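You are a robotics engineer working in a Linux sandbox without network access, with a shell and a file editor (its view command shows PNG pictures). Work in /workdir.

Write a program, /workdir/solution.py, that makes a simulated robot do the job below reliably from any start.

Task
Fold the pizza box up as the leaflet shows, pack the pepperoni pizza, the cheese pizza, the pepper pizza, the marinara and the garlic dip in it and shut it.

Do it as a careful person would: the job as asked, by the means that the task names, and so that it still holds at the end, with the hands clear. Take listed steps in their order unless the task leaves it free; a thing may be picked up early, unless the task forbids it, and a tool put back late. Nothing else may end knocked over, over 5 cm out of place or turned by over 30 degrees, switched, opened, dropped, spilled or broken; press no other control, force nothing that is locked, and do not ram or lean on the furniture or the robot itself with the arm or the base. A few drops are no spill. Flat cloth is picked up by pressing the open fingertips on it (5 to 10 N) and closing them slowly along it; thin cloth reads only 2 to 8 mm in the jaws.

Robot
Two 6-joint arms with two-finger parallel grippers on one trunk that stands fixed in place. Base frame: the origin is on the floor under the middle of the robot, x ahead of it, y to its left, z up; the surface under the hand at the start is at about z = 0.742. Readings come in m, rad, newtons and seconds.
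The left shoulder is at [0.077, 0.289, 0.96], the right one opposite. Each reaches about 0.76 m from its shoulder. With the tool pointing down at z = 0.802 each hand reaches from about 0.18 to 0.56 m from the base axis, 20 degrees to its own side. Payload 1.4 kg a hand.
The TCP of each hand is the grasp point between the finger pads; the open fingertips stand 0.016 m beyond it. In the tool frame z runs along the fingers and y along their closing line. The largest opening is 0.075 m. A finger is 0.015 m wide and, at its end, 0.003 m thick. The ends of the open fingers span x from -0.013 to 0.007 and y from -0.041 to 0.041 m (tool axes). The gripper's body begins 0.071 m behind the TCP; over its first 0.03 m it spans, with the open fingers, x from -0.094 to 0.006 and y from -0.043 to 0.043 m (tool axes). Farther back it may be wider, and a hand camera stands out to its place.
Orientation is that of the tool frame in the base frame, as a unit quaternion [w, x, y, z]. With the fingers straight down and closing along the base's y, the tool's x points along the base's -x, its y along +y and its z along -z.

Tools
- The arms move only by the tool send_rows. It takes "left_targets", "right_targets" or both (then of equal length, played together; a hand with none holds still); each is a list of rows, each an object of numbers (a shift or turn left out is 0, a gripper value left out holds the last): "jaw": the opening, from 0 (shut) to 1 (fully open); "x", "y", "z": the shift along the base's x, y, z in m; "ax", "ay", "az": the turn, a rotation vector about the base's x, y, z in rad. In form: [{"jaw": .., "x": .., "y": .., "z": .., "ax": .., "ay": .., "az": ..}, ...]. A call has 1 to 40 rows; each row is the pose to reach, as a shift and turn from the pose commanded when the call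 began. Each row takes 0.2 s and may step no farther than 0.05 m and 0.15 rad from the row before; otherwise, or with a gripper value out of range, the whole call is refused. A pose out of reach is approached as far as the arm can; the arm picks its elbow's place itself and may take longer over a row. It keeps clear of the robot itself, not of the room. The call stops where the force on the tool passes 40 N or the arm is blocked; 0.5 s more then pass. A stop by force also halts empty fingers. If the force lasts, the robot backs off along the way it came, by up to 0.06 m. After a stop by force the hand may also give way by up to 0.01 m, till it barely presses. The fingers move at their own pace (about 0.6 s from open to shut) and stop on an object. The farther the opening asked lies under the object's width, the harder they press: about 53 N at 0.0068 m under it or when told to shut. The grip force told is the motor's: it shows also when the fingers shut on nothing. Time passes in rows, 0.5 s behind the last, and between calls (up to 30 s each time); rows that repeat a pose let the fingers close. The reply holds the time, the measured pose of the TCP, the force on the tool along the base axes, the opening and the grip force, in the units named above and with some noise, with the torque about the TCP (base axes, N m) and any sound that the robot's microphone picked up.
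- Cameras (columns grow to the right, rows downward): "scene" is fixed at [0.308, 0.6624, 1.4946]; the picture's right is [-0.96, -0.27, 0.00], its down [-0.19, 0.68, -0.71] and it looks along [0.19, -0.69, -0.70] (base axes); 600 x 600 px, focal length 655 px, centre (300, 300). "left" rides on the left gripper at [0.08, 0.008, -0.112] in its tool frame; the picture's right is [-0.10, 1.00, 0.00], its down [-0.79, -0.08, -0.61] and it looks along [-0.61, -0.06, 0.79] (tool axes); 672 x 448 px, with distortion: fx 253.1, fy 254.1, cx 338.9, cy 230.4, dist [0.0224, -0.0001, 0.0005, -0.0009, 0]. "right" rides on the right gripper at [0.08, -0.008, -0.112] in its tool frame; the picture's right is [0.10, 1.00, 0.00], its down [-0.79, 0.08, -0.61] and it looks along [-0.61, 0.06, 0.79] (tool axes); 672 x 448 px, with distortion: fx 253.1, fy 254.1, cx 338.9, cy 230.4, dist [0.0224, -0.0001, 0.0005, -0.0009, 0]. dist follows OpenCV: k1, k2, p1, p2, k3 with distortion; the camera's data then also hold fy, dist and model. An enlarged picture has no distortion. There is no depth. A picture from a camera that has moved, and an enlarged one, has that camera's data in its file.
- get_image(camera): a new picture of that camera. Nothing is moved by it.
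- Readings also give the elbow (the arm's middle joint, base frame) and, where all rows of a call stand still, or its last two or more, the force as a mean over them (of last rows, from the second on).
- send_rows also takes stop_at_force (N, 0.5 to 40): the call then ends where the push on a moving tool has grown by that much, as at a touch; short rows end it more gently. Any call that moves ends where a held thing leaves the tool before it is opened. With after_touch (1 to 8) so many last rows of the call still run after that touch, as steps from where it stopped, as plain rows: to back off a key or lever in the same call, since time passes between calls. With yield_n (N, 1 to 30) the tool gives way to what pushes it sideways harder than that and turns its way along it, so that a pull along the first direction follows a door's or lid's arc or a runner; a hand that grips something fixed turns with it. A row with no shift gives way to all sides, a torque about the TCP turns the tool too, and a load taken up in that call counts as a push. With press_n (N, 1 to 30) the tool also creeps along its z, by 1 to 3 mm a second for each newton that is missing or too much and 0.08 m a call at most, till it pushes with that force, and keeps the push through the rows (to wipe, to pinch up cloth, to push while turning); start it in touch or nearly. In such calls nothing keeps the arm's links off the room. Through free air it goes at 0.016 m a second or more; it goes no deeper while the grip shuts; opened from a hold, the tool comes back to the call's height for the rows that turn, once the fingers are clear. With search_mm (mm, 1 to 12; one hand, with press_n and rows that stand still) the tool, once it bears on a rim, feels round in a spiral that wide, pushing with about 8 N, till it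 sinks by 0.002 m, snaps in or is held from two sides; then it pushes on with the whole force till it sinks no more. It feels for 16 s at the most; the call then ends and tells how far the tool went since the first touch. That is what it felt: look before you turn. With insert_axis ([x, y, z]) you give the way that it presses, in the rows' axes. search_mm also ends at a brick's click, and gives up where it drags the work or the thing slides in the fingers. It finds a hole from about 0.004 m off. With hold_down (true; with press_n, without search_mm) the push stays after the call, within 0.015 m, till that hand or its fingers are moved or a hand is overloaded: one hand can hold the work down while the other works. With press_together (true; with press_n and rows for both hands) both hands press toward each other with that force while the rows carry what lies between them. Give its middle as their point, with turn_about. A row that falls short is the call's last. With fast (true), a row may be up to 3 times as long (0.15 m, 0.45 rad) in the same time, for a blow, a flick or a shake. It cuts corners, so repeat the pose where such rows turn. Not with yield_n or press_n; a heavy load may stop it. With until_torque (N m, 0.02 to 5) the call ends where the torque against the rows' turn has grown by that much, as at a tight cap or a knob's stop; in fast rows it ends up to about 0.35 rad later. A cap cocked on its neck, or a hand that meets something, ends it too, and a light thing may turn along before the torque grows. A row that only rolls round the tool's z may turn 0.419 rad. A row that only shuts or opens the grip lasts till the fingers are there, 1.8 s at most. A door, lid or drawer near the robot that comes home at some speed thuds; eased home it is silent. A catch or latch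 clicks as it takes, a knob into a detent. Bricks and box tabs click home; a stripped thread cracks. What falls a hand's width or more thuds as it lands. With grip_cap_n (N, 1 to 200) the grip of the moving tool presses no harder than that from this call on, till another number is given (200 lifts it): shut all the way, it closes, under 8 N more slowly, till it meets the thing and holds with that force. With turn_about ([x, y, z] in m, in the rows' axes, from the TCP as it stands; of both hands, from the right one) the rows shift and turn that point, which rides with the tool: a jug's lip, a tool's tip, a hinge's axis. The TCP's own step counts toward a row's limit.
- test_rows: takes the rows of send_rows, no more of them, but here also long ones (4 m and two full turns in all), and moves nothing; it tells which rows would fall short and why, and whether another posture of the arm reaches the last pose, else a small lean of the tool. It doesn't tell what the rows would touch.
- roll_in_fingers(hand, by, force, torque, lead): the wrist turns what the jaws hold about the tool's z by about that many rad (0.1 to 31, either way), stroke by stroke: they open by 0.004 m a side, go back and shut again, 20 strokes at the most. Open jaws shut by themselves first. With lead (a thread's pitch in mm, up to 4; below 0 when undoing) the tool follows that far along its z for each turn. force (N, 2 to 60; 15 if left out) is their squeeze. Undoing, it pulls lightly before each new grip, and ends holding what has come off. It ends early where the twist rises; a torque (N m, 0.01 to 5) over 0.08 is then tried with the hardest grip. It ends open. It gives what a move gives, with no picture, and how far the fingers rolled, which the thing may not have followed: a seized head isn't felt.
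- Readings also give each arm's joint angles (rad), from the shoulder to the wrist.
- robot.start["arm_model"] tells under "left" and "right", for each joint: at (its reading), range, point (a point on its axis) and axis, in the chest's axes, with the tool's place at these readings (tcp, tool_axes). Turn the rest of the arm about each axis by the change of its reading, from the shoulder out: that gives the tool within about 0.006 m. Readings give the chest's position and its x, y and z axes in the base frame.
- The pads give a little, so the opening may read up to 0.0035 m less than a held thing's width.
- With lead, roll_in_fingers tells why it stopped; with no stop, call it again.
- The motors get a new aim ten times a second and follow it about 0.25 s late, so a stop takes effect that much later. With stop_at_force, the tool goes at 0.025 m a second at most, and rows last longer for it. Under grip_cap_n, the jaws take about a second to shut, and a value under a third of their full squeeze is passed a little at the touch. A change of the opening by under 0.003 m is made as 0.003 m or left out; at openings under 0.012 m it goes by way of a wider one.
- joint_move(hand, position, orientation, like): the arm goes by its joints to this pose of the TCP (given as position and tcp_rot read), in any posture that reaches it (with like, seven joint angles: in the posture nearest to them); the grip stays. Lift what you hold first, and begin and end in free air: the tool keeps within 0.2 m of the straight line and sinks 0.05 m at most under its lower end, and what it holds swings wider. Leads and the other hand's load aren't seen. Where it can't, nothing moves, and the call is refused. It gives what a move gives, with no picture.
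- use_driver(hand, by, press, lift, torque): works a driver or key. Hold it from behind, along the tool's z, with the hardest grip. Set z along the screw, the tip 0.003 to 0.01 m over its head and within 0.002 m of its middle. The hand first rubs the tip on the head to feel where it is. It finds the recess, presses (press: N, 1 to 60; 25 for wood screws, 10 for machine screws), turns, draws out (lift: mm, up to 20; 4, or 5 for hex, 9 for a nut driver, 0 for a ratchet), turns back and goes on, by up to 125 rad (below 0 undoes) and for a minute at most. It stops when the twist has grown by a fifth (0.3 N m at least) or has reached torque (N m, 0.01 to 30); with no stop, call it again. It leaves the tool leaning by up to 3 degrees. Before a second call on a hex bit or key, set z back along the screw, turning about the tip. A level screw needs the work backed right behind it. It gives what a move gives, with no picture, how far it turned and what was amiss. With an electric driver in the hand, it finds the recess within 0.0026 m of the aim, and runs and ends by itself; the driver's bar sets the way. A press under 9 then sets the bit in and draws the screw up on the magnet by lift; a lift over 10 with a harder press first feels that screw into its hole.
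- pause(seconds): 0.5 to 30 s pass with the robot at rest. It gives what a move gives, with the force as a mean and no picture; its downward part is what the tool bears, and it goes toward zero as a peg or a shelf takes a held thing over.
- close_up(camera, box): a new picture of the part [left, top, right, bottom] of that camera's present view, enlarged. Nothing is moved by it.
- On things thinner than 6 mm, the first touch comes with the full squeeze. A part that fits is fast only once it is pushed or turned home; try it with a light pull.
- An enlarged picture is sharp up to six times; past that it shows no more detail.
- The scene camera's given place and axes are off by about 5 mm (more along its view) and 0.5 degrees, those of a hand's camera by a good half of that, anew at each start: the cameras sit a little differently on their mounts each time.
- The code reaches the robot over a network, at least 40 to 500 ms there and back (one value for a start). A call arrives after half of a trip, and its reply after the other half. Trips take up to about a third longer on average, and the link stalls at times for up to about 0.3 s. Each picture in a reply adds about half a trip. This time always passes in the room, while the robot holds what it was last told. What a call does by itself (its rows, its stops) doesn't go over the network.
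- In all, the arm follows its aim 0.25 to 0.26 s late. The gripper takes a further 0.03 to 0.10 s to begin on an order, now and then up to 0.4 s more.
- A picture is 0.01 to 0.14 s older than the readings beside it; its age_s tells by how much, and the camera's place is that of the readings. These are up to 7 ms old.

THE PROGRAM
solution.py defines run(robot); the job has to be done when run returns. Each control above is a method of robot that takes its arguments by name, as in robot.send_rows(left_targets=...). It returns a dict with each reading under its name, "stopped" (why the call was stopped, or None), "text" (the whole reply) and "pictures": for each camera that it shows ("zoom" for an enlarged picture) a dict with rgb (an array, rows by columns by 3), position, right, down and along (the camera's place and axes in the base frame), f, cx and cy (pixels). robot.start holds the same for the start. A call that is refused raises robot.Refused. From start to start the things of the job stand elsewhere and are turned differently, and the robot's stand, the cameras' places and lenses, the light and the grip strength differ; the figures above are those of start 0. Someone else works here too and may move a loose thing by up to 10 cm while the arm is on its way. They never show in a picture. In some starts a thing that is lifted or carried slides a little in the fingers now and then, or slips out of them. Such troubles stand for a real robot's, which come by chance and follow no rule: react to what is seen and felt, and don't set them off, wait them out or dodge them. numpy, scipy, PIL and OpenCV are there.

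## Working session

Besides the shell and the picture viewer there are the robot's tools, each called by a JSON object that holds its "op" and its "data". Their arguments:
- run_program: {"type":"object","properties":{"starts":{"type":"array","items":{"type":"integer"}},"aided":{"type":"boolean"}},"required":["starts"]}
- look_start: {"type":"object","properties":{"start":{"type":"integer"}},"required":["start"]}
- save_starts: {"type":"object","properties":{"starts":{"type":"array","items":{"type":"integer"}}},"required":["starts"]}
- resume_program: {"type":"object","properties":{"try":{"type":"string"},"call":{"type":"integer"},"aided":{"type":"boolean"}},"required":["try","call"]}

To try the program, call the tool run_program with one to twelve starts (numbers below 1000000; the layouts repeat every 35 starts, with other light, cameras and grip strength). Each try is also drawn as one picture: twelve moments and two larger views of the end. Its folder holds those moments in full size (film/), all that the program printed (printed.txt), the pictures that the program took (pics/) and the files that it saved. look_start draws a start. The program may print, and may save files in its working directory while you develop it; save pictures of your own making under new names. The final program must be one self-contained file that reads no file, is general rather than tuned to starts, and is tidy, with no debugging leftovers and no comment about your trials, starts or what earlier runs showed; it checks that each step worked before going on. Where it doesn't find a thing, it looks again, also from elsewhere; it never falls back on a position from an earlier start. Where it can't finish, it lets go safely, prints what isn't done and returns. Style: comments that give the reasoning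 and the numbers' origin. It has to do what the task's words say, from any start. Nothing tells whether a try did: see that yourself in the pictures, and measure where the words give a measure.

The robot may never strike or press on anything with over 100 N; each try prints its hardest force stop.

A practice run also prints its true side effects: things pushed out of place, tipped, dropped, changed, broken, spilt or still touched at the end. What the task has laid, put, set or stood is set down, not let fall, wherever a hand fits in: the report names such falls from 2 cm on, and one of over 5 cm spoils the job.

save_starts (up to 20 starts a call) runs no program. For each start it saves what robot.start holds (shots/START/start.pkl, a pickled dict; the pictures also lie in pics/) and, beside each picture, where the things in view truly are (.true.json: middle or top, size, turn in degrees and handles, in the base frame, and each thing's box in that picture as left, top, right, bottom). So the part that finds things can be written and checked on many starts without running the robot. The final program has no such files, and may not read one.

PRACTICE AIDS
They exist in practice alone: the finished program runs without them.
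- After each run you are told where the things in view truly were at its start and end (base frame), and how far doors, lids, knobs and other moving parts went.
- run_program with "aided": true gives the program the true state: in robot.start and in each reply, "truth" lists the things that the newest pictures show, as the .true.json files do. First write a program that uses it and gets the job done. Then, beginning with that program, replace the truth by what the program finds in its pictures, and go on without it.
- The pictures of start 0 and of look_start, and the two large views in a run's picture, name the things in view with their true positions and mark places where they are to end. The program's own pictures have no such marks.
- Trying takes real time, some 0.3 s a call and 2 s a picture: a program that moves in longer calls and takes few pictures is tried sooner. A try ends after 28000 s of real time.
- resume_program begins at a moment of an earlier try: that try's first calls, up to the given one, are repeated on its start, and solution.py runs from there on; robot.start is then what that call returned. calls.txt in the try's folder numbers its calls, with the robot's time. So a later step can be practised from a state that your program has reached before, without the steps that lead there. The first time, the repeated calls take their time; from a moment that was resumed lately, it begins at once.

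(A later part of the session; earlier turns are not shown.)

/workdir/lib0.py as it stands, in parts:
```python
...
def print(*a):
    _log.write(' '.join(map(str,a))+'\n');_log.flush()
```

{"op": "resume_program", "data": {"try": "097_start141", "call": 681, "aided": true}}

```text
start 141: the program ran to its end; ended at 3059 s after 194 calls; force stops 0; side effects: none; picture: runs/099_start141/film.png
truly, at the start (base frame, m): pizza box middle [0.388, -0.152, 0.735], turned -93.0 degrees; pepperoni pizza middle [0.556, 0.12, 0.751], turned -90.0 degrees; pizza box inside top [0.39, -0.152, 0.736], turned -93.0 degrees; cheese pizza middle [0.482, 0.121, 0.751], turned -88.0 degrees; pepper pizza middle [0.408, 0.123, 0.751], turned -91.0 degrees; marinara middle [0.337, 0.164, 0.752], turned -91.0 degrees; garlic dip middle [0.335, 0.084, 0.752], turned -91.0 degrees; pizza box wall top middle [0.259, -0.146, 0.735], turned to -0.0 degrees (shut 90.0, open 0.0); pizza box inner wall middle [0.231, -0.144, 0.735], turned to 0.0 degrees (shut 90.0, open 0.0); pizza box front wall middle [0.287, -0.147, 0.735], turned to -0.0 degrees (shut 90.0, open 0.0); pizza box left front ear middle [0.291, -0.031, 0.735], turned to -0.0 degrees (shut 90.0, open 0.0); orange t-shirt middle [0.348, 0.368, 0.76], its own corners (two of the hem, then the upper outer ends) [[0.37, 0.313, 0.739], [0.324, 0.339, 0.735], [0.382, 0.377, 0.734], [0.202, 0.369, 0.74]], the middle of its top edge [0.31, 0.409, 0.735], 20% lying open; pizza box left side middle [0.394, -0.036, 0.735], turned to 0.0 degrees (shut 90.0, open 0.0); pizza box right front ear middle [0.28, -0.263, 0.735], turned to -0.0 degrees (shut 90.0, open 0.0); pizza box right side middle [0.382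, -0.268, 0.735], turned to 0.0 degrees (shut 90.0, open 0.0); pizza box back wall middle [0.489, -0.157, 0.735], turned to -0.0 degrees (shut 90.0, open 0.0)
truly, at the end (base frame, m): pizza box middle [0.349, -0.149, 0.735], turned -77.0 degrees; pizza box inside top [0.35, -0.148, 0.736], turned -77.0 degrees; folded orange t-shirt middle [0.3, -0.412, 0.764], turned -95.0 degrees; orange t-shirt middle [0.348, 0.368, 0.76], its own corners (two of the hem, then the upper outer ends) [[0.37, 0.313, 0.739], [0.324, 0.339, 0.735], [0.382, 0.377, 0.734], [0.202, 0.369, 0.74]], the middle of its top edge [0.31, 0.409, 0.735], 20% lying open; folded orange t-shirt middle [0.3, -0.421, 0.743], turned -96.0 degrees; pizza box right side middle [0.369, -0.238, 0.759], turned to 90.2 degrees (shut 90.0, open 0.0); pizza box right lid wing middle [0.372, -0.231, 0.763], turned to 94.5 degrees (shut 90.0, open 0.0); pizza box wall top middle [0.277, -0.165, 0.784], turned to 85.0 degrees (shut 90.0, open 0.0); pizza box lid middle [0.355, -0.147, 0.782], turned to 93.9 degrees (shut 90.0, open 0.0); pizza box inner wall middle [0.281, -0.164, 0.76], turned to 94.1 degrees (shut 90.0, open 0.0); pizza box lid flap middle [0.285, -0.163, 0.76], turned to 85.9 degrees (shut 90.0, open 0.0); pizza box front wall middle [0.274, -0.166, 0.759], turned to 89.4 degrees (shut 90.0, open 0.0); prize tray middle [0.528, -0.396, 0.748], turned -91.0 degrees; crayons middle [0.545, 0.355, 0.743], turned -85.0 degrees; pizza box back wall middle [0.424, -0.131, 0.759], turned to 87.5 degrees (shut 90.0, open 0.0); yo-yo middle [0.553, 0.25, 0.749], turned -91.0 degrees
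truly, parts that move: pizza box wall top turns from 90 (shut) to 0 (open) degrees: -0 at the start, -0.3 to 87 on the way, 85 at the end; pizza box inner wall turns from 90 (shut) to 0 (open) degrees: 0 at the start, 0 to 154.8 on the way, 94.1 at the end; pizza box front wall turns from 90 (shut) to 0 (open) degrees: -0 at the start, -0.2 to 90.7 on the way, 89.4 at the end; pizza box left front ear turns from 90 (shut) to 0 (open) degrees: -0 at the start, -52.4 to 137.3 on the way, 89.6 at the end; pizza box left side turns from 90 (shut) to 0 (open) degrees: 0 at the start, 0 to 154.4 on the way, 89.5 at the end; pizza box right front ear turns from 90 (shut) to 0 (open) degrees: -0 at the start, -40.9 to 140.1 on the way, 89.6 at the end; pizza box right side turns from 90 (shut) to 0 (open) degrees: 0 at the start, 0 to 151.2 on the way, 90.2 at the end; pizza box back wall turns from 90 (shut) to 0 (open) degrees: -0 at the start, -1.6 to 90.5 on the way, 87.5 at the end
```

```bash
cd /workdir; grep -hE "around|lower|held|down|JOB|TROUBLE|TEXT stop|Error" runs/099*/log.txt | cut -c1-170
```

```text
#701 around r tip [-48.  259.2  22.7] err [-0.3  1.8  7.1] rot [ 0.7 -0.1  0.2] F [ 0.4  0.  -0.2] gap 62.0/0.1 
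#702 lower r tip [-48.  258.5  17.5] err [-0.3  1.1  1.9] rot [ 0.5 -0.   0. ] F [ 0.6 -0.3  0. ] gap 62.0/0.0 
#703 held r tip [-48.6 258.1  15.3] err [-0.9  0.7 -0.3] rot [ 0.3 -0.   0. ] F [-1.1 -1.5  1.7] gap 37.4/3.4 
#707 down r tip [ 30.4 -53.8   7.1] err [-1.2  0.2  3.1] rot [-0.9  0.1 -0.5] F [-1.7  0.4  3.1] gap 37.8/3.3 
JOB pack the pepper pizza #0 -> 5
#720 around l tip [ 23.9 285.1  13.1] err [-1.6  0.1 -0.1] rot [ 0.   0.  -0.1] F [ 0.4 -0.5 -0.2] gap 61.6/0.0 
#721 held l tip [ 24. 285.  13.] err [-1.6 -0.  -0.2] rot [0.1 0.  0. ] F [0.9 0.3 1. ] gap 35.9/5.7 
#725 down l tip [33.1 -7.8  9.4] err [ 1.  -0.8  4.5] rot [-0.1 -0.3  0.2] F [-0.5  1.5  0.5] gap 35.9/5.3 T rbe=86
JOB pack the cheese pizza #0 -> 8
#739 around l tip [ 97.7 310.6  17.2] err [ 0.7 -2.3  2.2] rot [-0.3 -0.3 -0.2] F [ 1.  -0.7 -0.3] gap 62.8/0.0 
#740 held l tip [ 95.4 311.   12.3] err [-1.6 -1.9 -2.7] rot [-0.8  0.4 -0.1] F [-0.1  0.1  1.6] gap 35.5/6.4 
#747 down l tip [35.9 49.9  6.8] err [2.  0.9 4.4] rot [ 0.3 -0.4  0.1] F [-1.5  1.8  2.1] gap 35.5/5.9 T lbe=88
JOB pack the pepperoni pizza #0 -> 6
#763 around r tip [-126.6  278.5   14.1] err [-0.7 -0.4  0.9] rot [ 0.1 -0.2  0.1] F [-0.2 -0.1  2. ] gap 65.1/0.0 
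#764 held r tip [-126.5  278.3   13.9] err [-0.6 -0.6  0.7] rot [ 0.  -0.1  0. ] F [-0.1 -0.4  1.1] gap 44.1/7.2 
#769 down r tip [-39.5 -40.5   7.5] err [-1.5 -0.5  3.3] rot [0.1 0.1 0. ] F [-1.4 -1.3  6.3] gap 44.1/6.5 T box=(362 -142 735 y-19 t0)
JOB pack the marinara #0 -> 5
#782 around l tip [-105.   211.3   11.5] err [-2.6  2.  -1. ] rot [0.3 0.2 0. ] F [-0.1  0.4  0.1] gap 63.2/0.1 
#783 held l tip [-105.1  211.6   10. ] err [-2.7  2.3 -2.5] rot [0.3 0.3 0. ] F [-0.2  0.7  0.1] gap 44.1/6.9 
#787 down l tip [-43.5  41.2   3.3] err [-1.8  1.2  3. ] rot [ 0.4  0.2 -0.1] F [-1.2  0.3  2.7] gap 43.3/55.9 T box=(361 -142 735 y-19 t0)
JOB pack the garlic dip #0 -> 5
JOB shut the lid #0 -> 180
```

```bash
cd /workdir && cp -r src old/src_v20 && ./fin && grep -nE "note\(|show\(|snap\(|mark\(|tell_|open\(|DEV" solution.py | grep -v "note_food" | head; python3 - <<'E'
# names that are used but never defined
import ast,builtins,symtable
src=open('/workdir/solution.py').read();g={};exec(src,g)
def walk(t):
    for s in t.get_symbols():
        if s.is_global() and s.is_referenced() and s.get_name() not in g and not hasattr(builtins,s.get_name()): print('undefined',t.get_name(),s.get_name())
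    for c in t.get_children(): walk(c)
walk(symtable.symtable(src,'s','exec'))
import re
for n in [x.name for x in ast.walk(ast.parse(src)) if isinstance(x,ast.FunctionDef)]+[k for k in g if k.isupper()]:
    if len(re.findall(r'\b'+n+r'\b',src))<2: print('unused',n)
E
```

```text
  2522  16548 131788 solution.py
undefined top name
undefined top panel
undefined top s
undefined top part
undefined top x
undefined top y
undefined top z
undefined top middle
unused run
unused __getitem__
unused EAR_X
```

```bash
cd /workdir && grep -n "EAR_X" src/*.py tools/*.py | cut -c1-160; sed -i '/^EAR_X = /d' src/*.py; ./fin; grep -c EAR_X solution.py; cp solution.py old/final_v20.py
```

```text
src/02_box.py:11:EAR_X = 73.5                   # the ears' creases
  2521  16541 131737 solution.py
0
```

{"op": "run_program", "data": {"starts": [20,21,22,23,24,25,26,27,28,29,30,31]}}

```text
start 20: the program ran to its end; ended at 1380 s after 341 calls; force stops 0; side effects: fd tray was pushed out of place; picture: runs/100_start20/film.png
truly, at the start (base frame, m): pizza box middle [0.262, -0.199, 0.749], turned -111.0 degrees; pepperoni pizza middle [0.561, 0.005, 0.765], turned -94.0 degrees; pizza box inside top [0.264, -0.2, 0.75], turned -111.0 degrees; cheese pizza middle [0.487, 0.012, 0.765], turned -92.0 degrees; pepper pizza middle [0.413, 0.018, 0.765], turned -95.0 degrees; marinara middle [0.345, 0.064, 0.766], turned -95.0 degrees; garlic dip middle [0.338, -0.016, 0.766], turned -95.0 degrees; orange t-shirt middle [0.37, 0.267, 0.774], its own corners (two of the hem, then the upper outer ends) [[0.388, 0.21, 0.753], [0.344, 0.24, 0.749], [0.405, 0.274, 0.748], [0.225, 0.279, 0.754]], the middle of its top edge [0.336, 0.31, 0.749], 20% lying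 open; wooden serving board middle [0.446, 0.015, 0.751], turned -95.0 degrees; pizza box left front ear middle [0.208, -0.054, 0.749], turned to -0.0 degrees (shut 90.0, open 0.0); pizza box left side middle [0.304, -0.091, 0.749], turned to 0.0 degrees (shut 90.0, open 0.0); pizza box back wall middle [0.356, -0.236, 0.749], turned to -0.0 degrees (shut 90.0, open 0.0); pizza box front wall middle [0.168, -0.162, 0.749], turned to -0.0 degrees (shut 90.0, open 0.0); pizza box left back ear middle [0.398, -0.127, 0.749], turned to 0.0 degrees (shut 90.0, open 0.0); pizza box wall top middle [0.142, -0.152, 0.749], turned to -0.0 degrees (shut 90.0, open 0.0); pizza box right side middle [0.22, -0.307, 0.749], turned to 0.0 degrees (shut 90.0, open 0.0)
truly, at the end (base frame, m): pizza box middle [0.402, -0.251, 0.749], turned -110.0 degrees; pepperoni pizza middle [0.561, 0.005, 0.765], turned -94.0 degrees; pizza box inside top [0.403, -0.252, 0.75], turned -110.0 degrees; cheese pizza middle [0.487, 0.012, 0.765], turned -92.0 degrees; pepper pizza middle [0.413, 0.018, 0.765], turned -95.0 degrees; marinara middle [0.345, 0.064, 0.766], turned -95.0 degrees; garlic dip middle [0.338, -0.015, 0.766], turned -95.0 degrees; pizza box right side middle [0.37, -0.339, 0.774], turned to 86.0 degrees (shut 90.0, open 0.0); pizza box right front ear middle [0.307, -0.285, 0.775], turned to 82.6 degrees (shut 90.0, open 0.0); orange t-shirt middle [0.37, 0.267, 0.774], its own corners (two of the hem, then the upper outer ends) [[0.388, 0.21, 0.753], [0.344, 0.24, 0.749], [0.405, 0.274, 0.748], [0.225, 0.279, 0.754]], the middle of its top edge [0.336, 0.31, 0.749], 20% lying open; folded orange t-shirt middle [0.266, -0.503, 0.778], turned -98.0 degrees; pizza box right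 back ear middle [0.449, -0.338, 0.775], turned to 87.2 degrees (shut 90.0, open 0.0); pizza box wall top middle [0.287, -0.21, 0.776], turned to 1.3 degrees (shut 90.0, open 0.0); pizza box inner wall middle [0.266, -0.202, 0.79], turned to 1.4 degrees (shut 90.0, open 0.0); pizza box front wall middle [0.31, -0.218, 0.761], turned to 30.6 degrees (shut 90.0, open 0.0); pizza box left front ear middle [0.351, -0.165, 0.775], turned to 83.1 degrees (shut 90.0, open 0.0)
truly, parts that move: pizza box left front ear turns from 90 (shut) to 0 (open) degrees: -0 at the start, -47.6 to 140.5 on the way, 83.1 at the end; pizza box left side turns from 90 (shut) to 0 (open) degrees: 0 at the start, 0 to 153 on the way, 86 at the end; pizza box back wall turns from 90 (shut) to 0 (open) degrees: -0 at the start, -1.3 to 1.1 on the way, -0.4 at the end; pizza box front wall turns from 90 (shut) to 0 (open) degrees: -0 at the start, -4.3 to 67.7 on the way, 30.6 at the end; pizza box left back ear turns from 90 (shut) to 0 (open) degrees: 0 at the start, -48.1 to 146.6 on the way, 87.6 at the end; pizza box wall top turns from 90 (shut) to 0 (open) degrees: -0 at the start, -0.3 to 1.8 on the way, 1.3 at the end; pizza box right side turns from 90 (shut) to 0 (open) degrees: 0 at the start, 0 to 151.1 on the way, 86 at the end; pizza box right back ear turns from 90 (shut) to 0 (open) degrees: 0 at the start, -40.8 to 146 on the way, 87.2 at the end
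Trouble when trying to roll the front wall over and lock it: no arm can get there
Trouble when trying to roll the front wall over and lock it: no arm can get there
Trouble when trying to roll the front wall over and lock it: no arm can get there
Trouble when trying to roll the front wall over and lock it: no arm can get there
Trouble when trying to roll the front wall over and lock it: no arm can get there
Stopped: five attempts have failed. Not done: roll the front wall over and lock it; fold the lid's left flap; fold the lid's right flap; fold the lid's front flap; raise the back wall and the lid; pack the pepper pizza; pack the cheese pizza; pack the pepperoni pizza; pack the marinara; pack the garlic dip; shut the lid.

start 21: the program ran to its end; ended at 3220 s after 880 calls; force stops 0; side effects: none; picture: runs/100_start21/film.png
truly, at the start (base frame, m): pizza box middle [0.304, -0.117, 0.734], turned -92.0 degrees; pepperoni pizza middle [0.542, 0.136, 0.75], turned -86.0 degrees; pizza box inside top [0.306, -0.117, 0.736], turned -92.0 degrees; cheese pizza middle [0.468, 0.132, 0.75], turned -84.0 degrees; pepper pizza middle [0.394, 0.128, 0.75], turned -87.0 degrees; marinara middle [0.32, 0.165, 0.751], turned -87.0 degrees; garlic dip middle [0.324, 0.085, 0.751], turned -87.0 degrees; orange t-shirt middle [0.318, 0.369, 0.759], its own corners (two of the hem, then the upper outer ends) [[0.343, 0.316, 0.739], [0.295, 0.339, 0.735], [0.351, 0.38, 0.734], [0.172, 0.361, 0.74]], the middle of its top edge [0.278, 0.407, 0.735], 20% lying open; wooden serving board middle [0.427, 0.13, 0.737], turned -87.0 degrees; pizza box front wall middle [0.203, -0.113, 0.734], turned to -0.0 degrees (shut 90.0, open 0.0); pizza box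 wall top middle [0.175, -0.112, 0.734], turned to -0.0 degrees (shut 90.0, open 0.0); pizza box left side middle [0.309, -0.001, 0.734], turned to 0.0 degrees (shut 90.0, open 0.0); pizza box inner wall middle [0.148, -0.111, 0.734], turned to 0.0 degrees (shut 90.0, open 0.0); pizza box left front ear middle [0.207, 0.003, 0.734], turned to -0.0 degrees (shut 90.0, open 0.0); yo-yo middle [0.53, 0.265, 0.749], turned -87.0 degrees; pizza box right side middle [0.3, -0.233, 0.734], turned to 0.0 degrees (shut 90.0, open 0.0)
truly, at the end (base frame, m): pizza box middle [0.343, -0.12, 0.734], turned -66.0 degrees; folded orange t-shirt middle [0.329, -0.399, 0.764], turned -86.0 degrees; orange t-shirt middle [0.318, 0.369, 0.759], its own corners (two of the hem, then the upper outer ends) [[0.343, 0.316, 0.739], [0.295, 0.339, 0.735], [0.351, 0.38, 0.734], [0.172, 0.361, 0.74]], the middle of its top edge [0.278, 0.407, 0.735], 20% lying open; folded orange t-shirt middle [0.327, -0.407, 0.743], turned -89.0 degrees; pizza box right side middle [0.38, -0.204, 0.759], turned to 89.2 degrees (shut 90.0, open 0.0); pizza box right lid wing middle [0.381, -0.197, 0.765], turned to 93.0 degrees (shut 90.0, open 0.0); crayons middle [0.515, 0.37, 0.743], turned -81.0 degrees; pizza box wall top middle [0.276, -0.15, 0.784], turned to 84.6 degrees (shut 90.0, open 0.0); pizza box lid flap middle [0.283, -0.146, 0.763], turned to 87.0 degrees (shut 90.0, open 0.0); pizza box front wall middle [0.272, -0.151, 0.759], turned to 89.4 degrees (shut 90.0, open 0.0); pizza box inner wall middle [0.279, -0.148, 0.76], turned to 94.5 degrees (shut 90.0, open 0.0); prize tray middle [0.547, -0.381, 0.748], turned -87.0 degrees; pizza box lid middle [0.349, -0.117, 0.783], turned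 to 92.6 degrees (shut 90.0, open 0.0); yo-yo middle [0.53, 0.265, 0.749], turned -87.0 degrees; wooden serving board middle [0.427, 0.13, 0.737], turned -87.0 degrees; pizza box back wall middle [0.414, -0.089, 0.759], turned to 87.4 degrees (shut 90.0, open 0.0)
truly, parts that move: pizza box front wall turns from 90 (shut) to 0 (open) degrees: -0 at the start, -6 to 90.7 on the way, 89.4 at the end; pizza box wall top turns from 90 (shut) to 0 (open) degrees: -0 at the start, -0.4 to 86.6 on the way, 84.6 at the end; pizza box left side turns from 90 (shut) to 0 (open) degrees: 0 at the start, 0 to 152.7 on the way, 89.2 at the end; pizza box inner wall turns from 90 (shut) to 0 (open) degrees: 0 at the start, 0 to 154.7 on the way, 94.5 at the end; pizza box left front ear turns from 90 (shut) to 0 (open) degrees: -0 at the start, -46.6 to 130.1 on the way, 89.6 at the end; pizza box right side turns from 90 (shut) to 0 (open) degrees: 0 at the start, 0 to 150.7 on the way, 89.2 at the end; pizza box right back ear turns from 90 (shut) to 0 (open) degrees: 0 at the start, -39.4 to 154.2 on the way, 90 at the end; pizza box right front ear turns from 90 (shut) to 0 (open) degrees: -0 at the start, -38.9 to 139.7 on the way, 89.6 at the end

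start 22: the program ran to its end; ended at 2691 s after 787 calls; force stops 0; side effects: none; picture: runs/100_start22/film.png
truly, at the start (base frame, m): pizza box middle [0.296, -0.128, 0.742], turned -99.0 degrees; pepperoni pizza middle [0.523, 0.13, 0.758], turned -86.0 degrees; pizza box inside top [0.297, -0.128, 0.743], turned -99.0 degrees; cheese pizza middle [0.449, 0.126, 0.758], turned -84.0 degrees; pepper pizza middle [0.375, 0.122, 0.758], turned -87.0 degrees; marinara middle [0.301, 0.158, 0.759], turned -87.0 degrees; garlic dip middle [0.306, 0.078, 0.759], turned -87.0 degrees; pizza box left side middle [0.314, -0.013, 0.742], turned to 0.0 degrees (shut 90.0, open 0.0); pizza box left front ear middle [0.213, 0.003, 0.742], turned to -0.0 degrees (shut 90.0, open 0.0); pizza box front wall middle [0.196, -0.112, 0.742], turned to -0.0 degrees (shut 90.0, open 0.0); pizza box wall top middle [0.168, -0.107, 0.742], turned to -0.0 degrees (shut 90.0, open 0.0); pizza box inner wall middle [0.141, -0.103, 0.742], turned to -0.0 degrees (shut 90.0, open 0.0); pizza box left back ear middle [0.414, -0.03, 0.742], turned to 0.0 degrees (shut 90.0, open 0.0); pizza box back wall middle [0.395, -0.144, 0.742], turned to -0.0 degrees (shut 90.0, open 0.0); pizza box right side middle [0.277, -0.243, 0.742], turned to 0.0 degrees (shut 90.0, open 0.0); pizza box right front ear middle [0.176, -0.226, 0.742], turned to -0.0 degrees (shut 90.0, open 0.0)
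truly, at the end (base frame, m): pizza box inside top [0.355, -0.137, 0.743], turned -68.0 degrees; orange t-shirt middle [0.315, 0.363, 0.767], its own corners (two of the hem, then the upper outer ends) [[0.343, 0.31, 0.746], [0.294, 0.332, 0.742], [0.348, 0.375, 0.741], [0.17, 0.35, 0.747]], the middle of its top edge [0.274, 0.4, 0.742], 20% lying open; folded orange t-shirt middle [0.344, -0.407, 0.771], turned -92.0 degrees; folded orange t-shirt middle [0.349, -0.426, 0.75], turned -90.0 degrees; pizza box right side middle [0.388, -0.222, 0.766], turned to 90.2 degrees (shut 90.0, open 0.0); pizza box right lid wing middle [0.39, -0.215, 0.769], turned to 92.4 degrees (shut 90.0, open 0.0); crayons middle [0.512, 0.37, 0.75], turned -79.0 degrees; pizza box wall top middle [0.285, -0.166, 0.791], turned to 85.5 degrees (shut 90.0, open 0.0); pizza box front wall middle [0.282, -0.167, 0.766], turned to 89.4 degrees (shut 90.0, open 0.0); pizza box inner wall middle [0.289, -0.164, 0.767], turned to 93.6 degrees (shut 90.0, open 0.0); pizza box lid flap middle [0.293, -0.162, 0.764], turned to 84.6 degrees (shut 90.0, open 0.0); yo-yo middle [0.531, 0.266, 0.756], turned -85.0 degrees; pizza box lid middle [0.36, -0.135, 0.787], turned to 95.0 degrees (shut 90.0, open 0.0); prize tray middle [0.575, -0.397, 0.755], turned -86.0 degrees; wooden serving board middle [0.408, 0.124, 0.744], turned -87.0 degrees; pizza box back wall middle [0.425, -0.108, 0.766], turned to 87.6 degrees (shut 90.0, open 0.0)
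truly, parts that move: pizza box left side turns from 90 (shut) to 0 (open) degrees: 0 at the start, 0 to 153 on the way, 89.7 at the end; pizza box left front ear turns from 90 (shut) to 0 (open) degrees: -0 at the start, -47.6 to 140.2 on the way, 89.6 at the end; pizza box front wall turns from 90 (shut) to 0 (open) degrees: -0 at the start, -7.2 to 90.7 on the way, 89.4 at the end; pizza box wall top turns from 90 (shut) to 0 (open) degrees: -0 at the start, -0.4 to 87.5 on the way, 85.5 at the end; pizza box inner wall turns from 90 (shut) to 0 (open) degrees: -0 at the start, -0 to 154.9 on the way, 93.6 at the end; pizza box left back ear turns from 90 (shut) to 0 (open) degrees: 0 at the start, -48.1 to 152.2 on the way, 89.4 at the end; pizza box back wall turns from 90 (shut) to 0 (open) degrees: -0 at the start, -1.3 to 90.5 on the way, 87.6 at the end; pizza box right side turns from 90 (shut) to 0 (open) degrees: 0 at the start, 0 to 148.1 on the way, 90.2 at the end

start 23: the program ran to its end; ended at 2629 s after 812 calls; force stops 1, the hardest at 40 N; side effects: none; picture: runs/100_start23/film.png
truly, at the start (base frame, m): pizza box middle [0.378, -0.231, 0.735], turned -84.0 degrees; pepperoni pizza middle [0.582, 0.022, 0.751], turned -91.0 degrees; pizza box inside top [0.38, -0.231, 0.737], turned -84.0 degrees; cheese pizza middle [0.508, 0.025, 0.751], turned -89.0 degrees; pepper pizza middle [0.434, 0.028, 0.751], turned -92.0 degrees; marinara middle [0.363, 0.07, 0.752], turned -92.0 degrees; garlic dip middle [0.36, -0.01, 0.752], turned -92.0 degrees; pizza box left side middle [0.365, -0.115, 0.735], turned to 0.0 degrees (shut 90.0, open 0.0); pizza box left front ear middle [0.263, -0.127, 0.735], turned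 to -0.0 degrees (shut 90.0, open 0.0); pizza box front wall middle [0.277, -0.242, 0.735], turned to -0.0 degrees (shut 90.0, open 0.0); pizza box left back ear middle [0.465, -0.104, 0.735], turned to 0.0 degrees (shut 90.0, open 0.0); pizza box back wall middle [0.479, -0.22, 0.735], turned to -0.0 degrees (shut 90.0, open 0.0); pizza box wall top middle [0.25, -0.245, 0.735], turned to -0.0 degrees (shut 90.0, open 0.0); orange t-shirt middle [0.378, 0.274, 0.76], its own corners (two of the hem, then the upper outer ends) [[0.399, 0.218, 0.739], [0.354, 0.246, 0.735], [0.412, 0.283, 0.735], [0.232, 0.278, 0.741]], the middle of its top edge [0.342, 0.316, 0.735], 20% lying open; pizza box inner wall middle [0.222, -0.248, 0.735], turned to 0.0 degrees (shut 90.0, open 0.0); wooden serving board middle [0.467, 0.026, 0.738], turned -92.0 degrees
truly, at the end (base frame, m): pizza box middle [0.347, -0.232, 0.735], turned -68.0 degrees; pepperoni pizza middle [0.355, -0.175, 0.746], turned -157.0 degrees; pizza box inside top [0.348, -0.232, 0.737], turned -68.0 degrees; cheese pizza middle [0.378, -0.225, 0.746], turned -158.0 degrees; pepper pizza middle [0.395, -0.275, 0.746], turned -159.0 degrees; marinara middle [0.328, -0.284, 0.747], turned -21.0 degrees; garlic dip middle [0.297, -0.207, 0.747], turned -6.0 degrees; pizza box right lid wing middle [0.384, -0.312, 0.764], turned to 87.8 degrees (shut 90.0, open 0.0); pizza box right side middle [0.381, -0.317, 0.76], turned to 89.5 degrees (shut 90.0, open 0.0); pizza box wall top middle [0.279, -0.26, 0.785], turned to 83.0 degrees (shut 90.0, open 0.0); folded orange t-shirt middle [0.322, -0.496, 0.765], turned -93.0 degrees; orange t-shirt middle [0.378, 0.274, 0.76], its own corners (two of the hem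, then the upper outer ends) [[0.399, 0.218, 0.739], [0.354, 0.246, 0.735], [0.412, 0.283, 0.735], [0.232, 0.278, 0.741]], the middle of its top edge [0.342, 0.316, 0.735], 20% lying open; pizza box inner wall middle [0.282, -0.258, 0.761], turned to 96.1 degrees (shut 90.0, open 0.0); pizza box lid middle [0.353, -0.23, 0.783], turned to 93.8 degrees (shut 90.0, open 0.0); pizza box lid flap middle [0.286, -0.256, 0.761], turned to 86.0 degrees (shut 90.0, open 0.0); pizza box front wall middle [0.276, -0.261, 0.76], turned to 89.5 degrees (shut 90.0, open 0.0)
truly, parts that move: pizza box left side turns from 90 (shut) to 0 (open) degrees: 0 at the start, 0 to 152.8 on the way, 89.4 at the end; pizza box left front ear turns from 90 (shut) to 0 (open) degrees: -0 at the start, -46.8 to 137.9 on the way, 89.6 at the end; pizza box front wall turns from 90 (shut) to 0 (open) degrees: -0 at the start, -0.2 to 90.6 on the way, 89.5 at the end; pizza box left back ear turns from 90 (shut) to 0 (open) degrees: 0 at the start, -47.3 to 146.2 on the way, 89.4 at the end; pizza box back wall turns from 90 (shut) to 0 (open) degrees: -0 at the start, -1.3 to 90.5 on the way, 87.5 at the end; pizza box wall top turns from 90 (shut) to 0 (open) degrees: -0 at the start, -0.3 to 84.9 on the way, 83 at the end; pizza box inner wall turns from 90 (shut) to 0 (open) degrees: 0 at the start, 0 to 155 on the way, 96.1 at the end; pizza box right front ear turns from 90 (shut) to 0 (open) degrees: -0 at the start, -48.3 to 129.3 on the way, 89.6 at the end
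Trouble when trying to fold the right back ear in: stopped in row 9 (left hand): the force on the tool passed its limit at 40 N (the readings are from after the stop); the commanded pose is now the measured one
Trouble when trying to pack the garlic dip: the garlic dip isn't in the right hand

start 24: the program ran to its end; ended at 2727 s after 790 calls; force stops 0; side effects: none; picture: runs/100_start24/film.png
truly, at the start (base frame, m): pizza box middle [0.358, -0.065, 0.746], turned -92.0 degrees; pepperoni pizza middle [0.554, 0.156, 0.762], turned -93.0 degrees; pizza box inside top [0.359, -0.065, 0.748], turned -92.0 degrees; cheese pizza middle [0.48, 0.161, 0.762], turned -91.0 degrees; pepper pizza middle [0.406, 0.165, 0.762], turned -94.0 degrees; marinara middle [0.337, 0.21, 0.763], turned -94.0 degrees; garlic dip middle [0.332, 0.13, 0.763], turned -94.0 degrees; pizza box front wall middle [0.256, -0.062, 0.746], turned to -0.0 degrees (shut 90.0, open 0.0); pizza box wall top middle [0.228, -0.061, 0.746], turned to -0.0 degrees (shut 90.0, open 0.0); pizza box inner wall middle [0.201, -0.06, 0.746], turned to 0.0 degrees (shut 90.0, open 0.0); pizza box left front ear middle [0.259, 0.054, 0.746], turned to -0.0 degrees (shut 90.0, open 0.0); pizza box right front ear middle [0.252, -0.178, 0.746], turned to -0.0 degrees (shut 90.0, open 0.0); pizza box left side middle [0.361, 0.051, 0.746], turned to 0.0 degrees (shut 90.0, open 0.0); pizza box right side middle [0.354, -0.181, 0.746], turned to 0.0 degrees (shut 90.0, open 0.0); orange t-shirt middle [0.37, 0.419, 0.771], its own corners (two of the hem, then the upper outer ends) [[0.389, 0.363, 0.75], [0.344, 0.391, 0.746], [0.404, 0.426, 0.746], [0.224, 0.428, 0.752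]], the middle of its top edge [0.334, 0.461, 0.746], 20% lying open; pizza box back wall middle [0.459, -0.068, 0.746], turned to -0.0 degrees (shut 90.0, open 0.0)
truly, at the end (base frame, m): pizza box middle [0.345, -0.062, 0.746], turned -78.0 degrees; pepperoni pizza middle [0.361, -0.009, 0.757], turned 12.0 degrees; pizza box inside top [0.346, -0.062, 0.748], turned -78.0 degrees; cheese pizza middle [0.375, -0.061, 0.757], turned 13.0 degrees; pepper pizza middle [0.384, -0.109, 0.757], turned 11.0 degrees; marinara middle [0.317, -0.109, 0.758], turned 6.0 degrees; garlic dip middle [0.299, -0.031, 0.758], turned 7.0 degrees; folded orange t-shirt middle [0.291, -0.345, 0.776], turned -93.0 degrees; orange t-shirt middle [0.37, 0.419, 0.771], its own corners (two of the hem, then the upper outer ends) [[0.389, 0.363, 0.75], [0.344, 0.391, 0.746], [0.404, 0.426, 0.746], [0.224, 0.428, 0.752]], the middle of its top edge [0.334, 0.461, 0.746], 20% lying open; folded orange t-shirt middle [0.289, -0.353, 0.755], turned -95.0 degrees; prize tray middle [0.51, -0.352, 0.76], turned -94.0 degrees; pizza box right side middle [0.364, -0.152, 0.771], turned to 90.0 degrees (shut 90.0, open 0.0); pizza box right lid wing middle [0.367, -0.145, 0.776], turned to 93.6 degrees (shut 90.0, open 0.0); pizza box right front ear middle [0.286, -0.139, 0.771], turned to 89.6 degrees (shut 90.0, open 0.0); crayons middle [0.566, 0.396, 0.755], turned -88.0 degrees; wooden serving board middle [0.44, 0.163, 0.749], turned -94.0 degrees
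truly, parts that move: pizza box front wall turns from 90 (shut) to 0 (open) degrees: -0 at the start, -3.5 to 90.7 on the way, 89.4 at the end; pizza box wall top turns from 90 (shut) to 0 (open) degrees: -0 at the start, -0.4 to 87.7 on the way, 85.8 at the end; pizza box inner wall turns from 90 (shut) to 0 (open) degrees: 0 at the start, 0 to 154.9 on the way, 93.4 at the end; pizza box left front ear turns from 90 (shut) to 0 (open) degrees: -0 at the start, -47.7 to 137 on the way, 89.6 at the end; pizza box right front ear turns from 90 (shut) to 0 (open) degrees: -0 at the start, -27.3 to 140.1 on the way, 89.6 at the end; pizza box left side turns from 90 (shut) to 0 (open) degrees: 0 at the start, 0 to 153 on the way, 89.3 at the end; pizza box right side turns from 90 (shut) to 0 (open) degrees: 0 at the start, 0 to 147.5 on the way, 90 at the end; pizza box back wall turns from 90 (shut) to 0 (open) degrees: -0 at the start, -1.6 to 90.5 on the way, 87.5 at the end
Trouble when trying to pack the pepper pizza: the pepper pizza isn't in the left hand

start 25: the program ran to its end; ended at 2573 s after 725 calls; force stops 0; side effects: none; picture: runs/100_start25/film.png
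truly, at the start (base frame, m): pizza box middle [0.305, -0.141, 0.748], turned -87.0 degrees; pepperoni pizza middle [0.556, 0.114, 0.764], turned -84.0 degrees; pizza box inside top [0.307, -0.141, 0.749], turned -87.0 degrees; cheese pizza middle [0.482, 0.107, 0.764], turned -82.0 degrees; pepper pizza middle [0.408, 0.1, 0.764], turned -85.0 degrees; marinara middle [0.333, 0.133, 0.765], turned -84.0 degrees; garlic dip middle [0.341, 0.053, 0.765], turned -84.0 degrees; pizza box left side middle [0.298, -0.025, 0.748], turned to 0.0 degrees (shut 90.0, open 0.0); pizza box front wall middle [0.204, -0.147, 0.748], turned to -0.0 degrees (shut 90.0, open 0.0); pizza box left front ear middle [0.196, -0.032, 0.748], turned to -0.0 degrees (shut 90.0, open 0.0); pizza box wall top middle [0.176, -0.149, 0.748], turned to -0.0 degrees (shut 90.0, open 0.0); pizza box inner wall middle [0.149, -0.151, 0.748], turned to -0.0 degrees (shut 90.0, open 0.0); wooden serving board middle [0.441, 0.103, 0.75], turned -84.0 degrees; pizza box left back ear middle [0.399, -0.02, 0.748], turned to 0.0 degrees (shut 90.0, open 0.0); pizza box back wall middle [0.406, -0.135, 0.748], turned to -0.0 degrees (shut 90.0, open 0.0); orange t-shirt middle [0.321, 0.337, 0.773], its own corners (two of the hem, then the upper outer ends) [[0.349, 0.284, 0.752], [0.3, 0.306, 0.748], [0.353, 0.35, 0.747], [0.176, 0.322, 0.754]], the middle of its top edge [0.279, 0.373, 0.748], 20% lying open
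truly, at the end (base frame, m): pizza box middle [0.3, -0.142, 0.748], turned -87.0 degrees; pepperoni pizza middle [0.554, 0.113, 0.764], turned -82.0 degrees; pizza box inside top [0.302, -0.142, 0.749], turned -87.0 degrees; cheese pizza middle [0.481, 0.103, 0.764], turned -80.0 degrees; pepper pizza middle [0.423, 0.135, 0.764], turned -83.0 degrees; marinara middle [0.331, 0.127, 0.765], turned -83.0 degrees; orange t-shirt middle [0.321, 0.337, 0.773], its own corners (two of the hem, then the upper outer ends) [[0.349, 0.284, 0.752], [0.3, 0.306, 0.748], [0.353, 0.35, 0.747], [0.176, 0.322, 0.754]], the middle of its top edge [0.279, 0.373, 0.748], 20% lying open; folded orange t-shirt middle [0.369, -0.43, 0.777], turned -83.0 degrees; folded orange t-shirt middle [0.367, -0.438, 0.757], turned -86.0 degrees; pizza box right side middle [0.304, -0.234, 0.773], turned to 89.3 degrees (shut 90.0, open 0.0); pizza box right lid wing middle [0.46, -0.221, 0.845], turned to 92.0 degrees (shut 90.0, open 0.0); pizza box right back ear middle [0.376, -0.203, 0.773], turned to 91.3 degrees (shut 90.0, open 0.0); crayons middle [0.518, 0.347, 0.756], turned -78.0 degrees; pizza box wall top middle [0.226, -0.146, 0.797], turned to 87.1 degrees (shut 90.0, open 0.0); pizza box inner wall middle [0.23, -0.145, 0.773], turned to 92.1 degrees (shut 90.0, open 0.0); pizza box lid middle [0.466, -0.134, 0.829], turned to 0.3 degrees (shut 90.0, open 0.0)
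truly, parts that move: pizza box left side turns from 90 (shut) to 0 (open) degrees: 0 at the start, 0 to 153 on the way, 89.3 at the end; pizza box front wall turns from 90 (shut) to 0 (open) degrees: -0 at the start, -0.2 to 90.7 on the way, 89.4 at the end; pizza box left front ear turns from 90 (shut) to 0 (open) degrees: -0 at the start, -47.7 to 137.4 on the way, 89.6 at the end; pizza box wall top turns from 90 (shut) to 0 (open) degrees: -0 at the start, -0.4 to 88.9 on the way, 87.1 at the end; pizza box inner wall turns from 90 (shut) to 0 (open) degrees: -0 at the start, -0 to 155.1 on the way, 92.1 at the end; pizza box left back ear turns from 90 (shut) to 0 (open) degrees: 0 at the start, -48.2 to 152.2 on the way, 90.1 at the end; pizza box back wall turns from 90 (shut) to 0 (open) degrees: -0 at the start, -4.5 to 87.4 on the way, 41.8 at the end; pizza box right side turns from 90 (shut) to 0 (open) degrees: 0 at the start, 0 to 147.8 on the way, 89.3 at the end
Trouble when trying to pack the pepper pizza: no arm can get at the pepper pizza
Trouble when trying to pack the pepper pizza: no arm can get at the pepper pizza
Trouble when trying to pack the pepper pizza: no arm can get at the pepper pizza
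Trouble when trying to pack the pepper pizza: no arm can get at the pepper pizza
Trouble when trying to pack the pepper pizza: no arm can get at the pepper pizza
Stopped: five attempts have failed. Not done: pack the pepper pizza; pack the cheese pizza; pack the pepperoni pizza; pack the marinara; pack the garlic dip; shut the lid.

start 26: the program ran to its end; ended at 2706 s after 796 calls; force stops 0; side effects: none; picture: runs/100_start26/film.png
truly, at the start (base frame, m): pizza box middle [0.369, -0.137, 0.749], turned -82.0 degrees; pepperoni pizza middle [0.578, 0.116, 0.765], turned -91.0 degrees; pizza box inside top [0.371, -0.137, 0.75], turned -82.0 degrees; cheese pizza middle [0.504, 0.119, 0.765], turned -89.0 degrees; pepper pizza middle [0.43, 0.122, 0.765], turned -92.0 degrees; marinara middle [0.359, 0.164, 0.766], turned -92.0 degrees; garlic dip middle [0.356, 0.084, 0.766], turned -92.0 degrees; pizza box front wall middle [0.269, -0.151, 0.749], turned to -0.0 degrees (shut 90.0, open 0.0); pizza box left side middle [0.353, -0.022, 0.749], turned to 0.0 degrees (shut 90.0, open 0.0); pizza box left front ear middle [0.252, -0.036, 0.749], turned to -0.0 degrees (shut 90.0, open 0.0); pizza box wall top middle [0.241, -0.154, 0.749], turned to -0.0 degrees (shut 90.0, open 0.0); pizza box inner wall middle [0.214, -0.158, 0.749], turned to 0.0 degrees (shut 90.0, open 0.0); orange t-shirt middle [0.375, 0.368, 0.774], its own corners (two of the hem, then the upper outer ends) [[0.396, 0.312, 0.753], [0.35, 0.34, 0.749], [0.409, 0.377, 0.748], [0.229, 0.373, 0.755]], the middle of its top edge [0.338, 0.41, 0.749], 20% lying open; pizza box back wall middle [0.469, -0.123, 0.749], turned to -0.0 degrees (shut 90.0, open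 0.0); pizza box left back ear middle [0.453, -0.009, 0.749], turned to 0.0 degrees (shut 90.0, open 0.0); pizza box right side middle [0.385, -0.252, 0.749], turned to 0.0 degrees (shut 90.0, open 0.0)
truly, at the end (base frame, m): pizza box middle [0.348, -0.135, 0.749], turned -69.0 degrees; pepperoni pizza middle [0.357, -0.079, 0.76], turned 22.0 degrees; pizza box inside top [0.35, -0.135, 0.75], turned -69.0 degrees; cheese pizza middle [0.375, -0.129, 0.76], turned 21.0 degrees; pepper pizza middle [0.394, -0.175, 0.76], turned -159.0 degrees; marinara middle [0.328, -0.187, 0.761], turned 19.0 degrees; folded orange t-shirt middle [0.319, -0.4, 0.778], turned -91.0 degrees; orange t-shirt middle [0.375, 0.368, 0.774], its own corners (two of the hem, then the upper outer ends) [[0.396, 0.312, 0.753], [0.35, 0.34, 0.749], [0.409, 0.377, 0.748], [0.229, 0.373, 0.755]], the middle of its top edge [0.338, 0.41, 0.749], 20% lying open; folded orange t-shirt middle [0.316, -0.407, 0.758], turned -94.0 degrees; pizza box right side middle [0.381, -0.221, 0.774], turned to 89.7 degrees (shut 90.0, open 0.0); pizza box right lid wing middle [0.384, -0.214, 0.776], turned to 93.4 degrees (shut 90.0, open 0.0); pizza box wall top middle [0.28, -0.162, 0.799], turned to 77.3 degrees (shut 90.0, open 0.0); pizza box inner wall middle [0.283, -0.161, 0.775], turned to 101.7 degrees (shut 90.0, open 0.0); pizza box front wall middle [0.277, -0.163, 0.774], turned to 89.6 degrees (shut 90.0, open 0.0); prize tray middle [0.538, -0.398, 0.762], turned -92.0 degrees; pizza box lid flap middle [0.288, -0.159, 0.772], turned to 84.9 degrees (shut 90.0, open 0.0)
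truly, parts that move: pizza box front wall turns from 90 (shut) to 0 (open) degrees: -0 at the start, -1.2 to 90.7 on the way, 89.6 at the end; pizza box left side turns from 90 (shut) to 0 (open) degrees: 0 at the start, 0 to 154.1 on the way, 89.7 at the end; pizza box left front ear turns from 90 (shut) to 0 (open) degrees: -0 at the start, -51.6 to 137 on the way, 89.6 at the end; pizza box wall top turns from 90 (shut) to 0 (open) degrees: -0 at the start, -0.1 to 79.5 on the way, 77.3 at the end; pizza box inner wall turns from 90 (shut) to 0 (open) degrees: 0 at the start, 0 to 154.9 on the way, 101.7 at the end; pizza box back wall turns from 90 (shut) to 0 (open) degrees: -0 at the start, -2.5 to 90.5 on the way, 87.6 at the end; pizza box left back ear turns from 90 (shut) to 0 (open) degrees: 0 at the start, -52 to 153.5 on the way, 89.4 at the end; pizza box right side turns from 90 (shut) to 0 (open) degrees: 0 at the start, 0 to 148.3 on the way, 89.7 at the end
Trouble when trying to pack the pepper pizza: the pepper pizza isn't in the right hand

start 27: the program ran to its end; ended at 2857 s after 830 calls; force stops 0; side effects: none; picture: runs/100_start27/film.png
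truly, at the start (base frame, m): pizza box middle [0.331, -0.167, 0.749], turned -91.0 degrees; pepperoni pizza middle [0.572, 0.07, 0.765], turned -91.0 degrees; pizza box inside top [0.332, -0.167, 0.751], turned -91.0 degrees; cheese pizza middle [0.498, 0.072, 0.765], turned -89.0 degrees; pepper pizza middle [0.424, 0.074, 0.765], turned -92.0 degrees; marinara middle [0.353, 0.116, 0.766], turned -92.0 degrees; garlic dip middle [0.351, 0.036, 0.766], turned -92.0 degrees; pizza box left side middle [0.333, -0.051, 0.749], turned to 0.0 degrees (shut 90.0, open 0.0); pizza box front wall middle [0.229, -0.165, 0.749], turned to -0.0 degrees (shut 90.0, open 0.0); pizza box left front ear middle [0.231, -0.049, 0.749], turned to -0.0 degrees (shut 90.0, open 0.0); pizza box wall top middle [0.202, -0.164, 0.749], turned to -0.0 degrees (shut 90.0, open 0.0); pizza box back wall middle [0.432, -0.169, 0.749], turned to -0.0 degrees (shut 90.0, open 0.0); pizza box inner wall middle [0.174, -0.164, 0.749], turned to 0.0 degrees (shut 90.0, open 0.0); pizza box left back ear middle [0.434, -0.053, 0.749], turned to 0.0 degrees (shut 90.0, open 0.0); pizza box right side middle [0.328, -0.283, 0.749], turned to 0.0 degrees (shut 90.0, open 0.0); wooden serving board middle [0.457, 0.073, 0.752], turned -92.0 degrees
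truly, at the end (base frame, m): pizza box middle [0.346, -0.165, 0.749], turned -68.0 degrees; pizza box inside top [0.348, -0.164, 0.751], turned -68.0 degrees; folded orange t-shirt middle [0.318, -0.44, 0.779], turned -92.0 degrees; orange t-shirt middle [0.387, 0.325, 0.774], its own corners (two of the hem, then the upper outer ends) [[0.407, 0.268, 0.753], [0.362, 0.297, 0.749], [0.421, 0.332, 0.749], [0.241, 0.331, 0.755]], the middle of its top edge [0.351, 0.367, 0.749], 20% lying open; folded orange t-shirt middle [0.315, -0.448, 0.758], turned -94.0 degrees; pizza box right side middle [0.38, -0.25, 0.774], turned to 89.5 degrees (shut 90.0, open 0.0); pizza box right lid wing middle [0.383, -0.244, 0.777], turned to 89.8 degrees (shut 90.0, open 0.0); pizza box wall top middle [0.278, -0.192, 0.798], turned to 90.3 degrees (shut 90.0, open 0.0); pizza box front wall middle [0.275, -0.193, 0.774], turned to 89.4 degrees (shut 90.0, open 0.0); pizza box lid flap middle [0.286, -0.189, 0.774], turned to 85.5 degrees (shut 90.0, open 0.0); pizza box lid middle [0.353, -0.162, 0.796], turned to 94.2 degrees (shut 90.0, open 0.0); prize tray middle [0.537, -0.444, 0.763], turned -93.0 degrees; pizza box back wall middle [0.419, -0.136, 0.774], turned to 87.5 degrees (shut 90.0, open 0.0); crayons middle [0.583, 0.304, 0.758], turned -87.0 degrees; pizza box left lid wing middle [0.319, -0.082, 0.777], turned to 88.6 degrees (shut 90.0, open 0.0); pizza box left side middle [0.313, -0.08, 0.774], turned to 89.5 degrees (shut 90.0, open 0.0)
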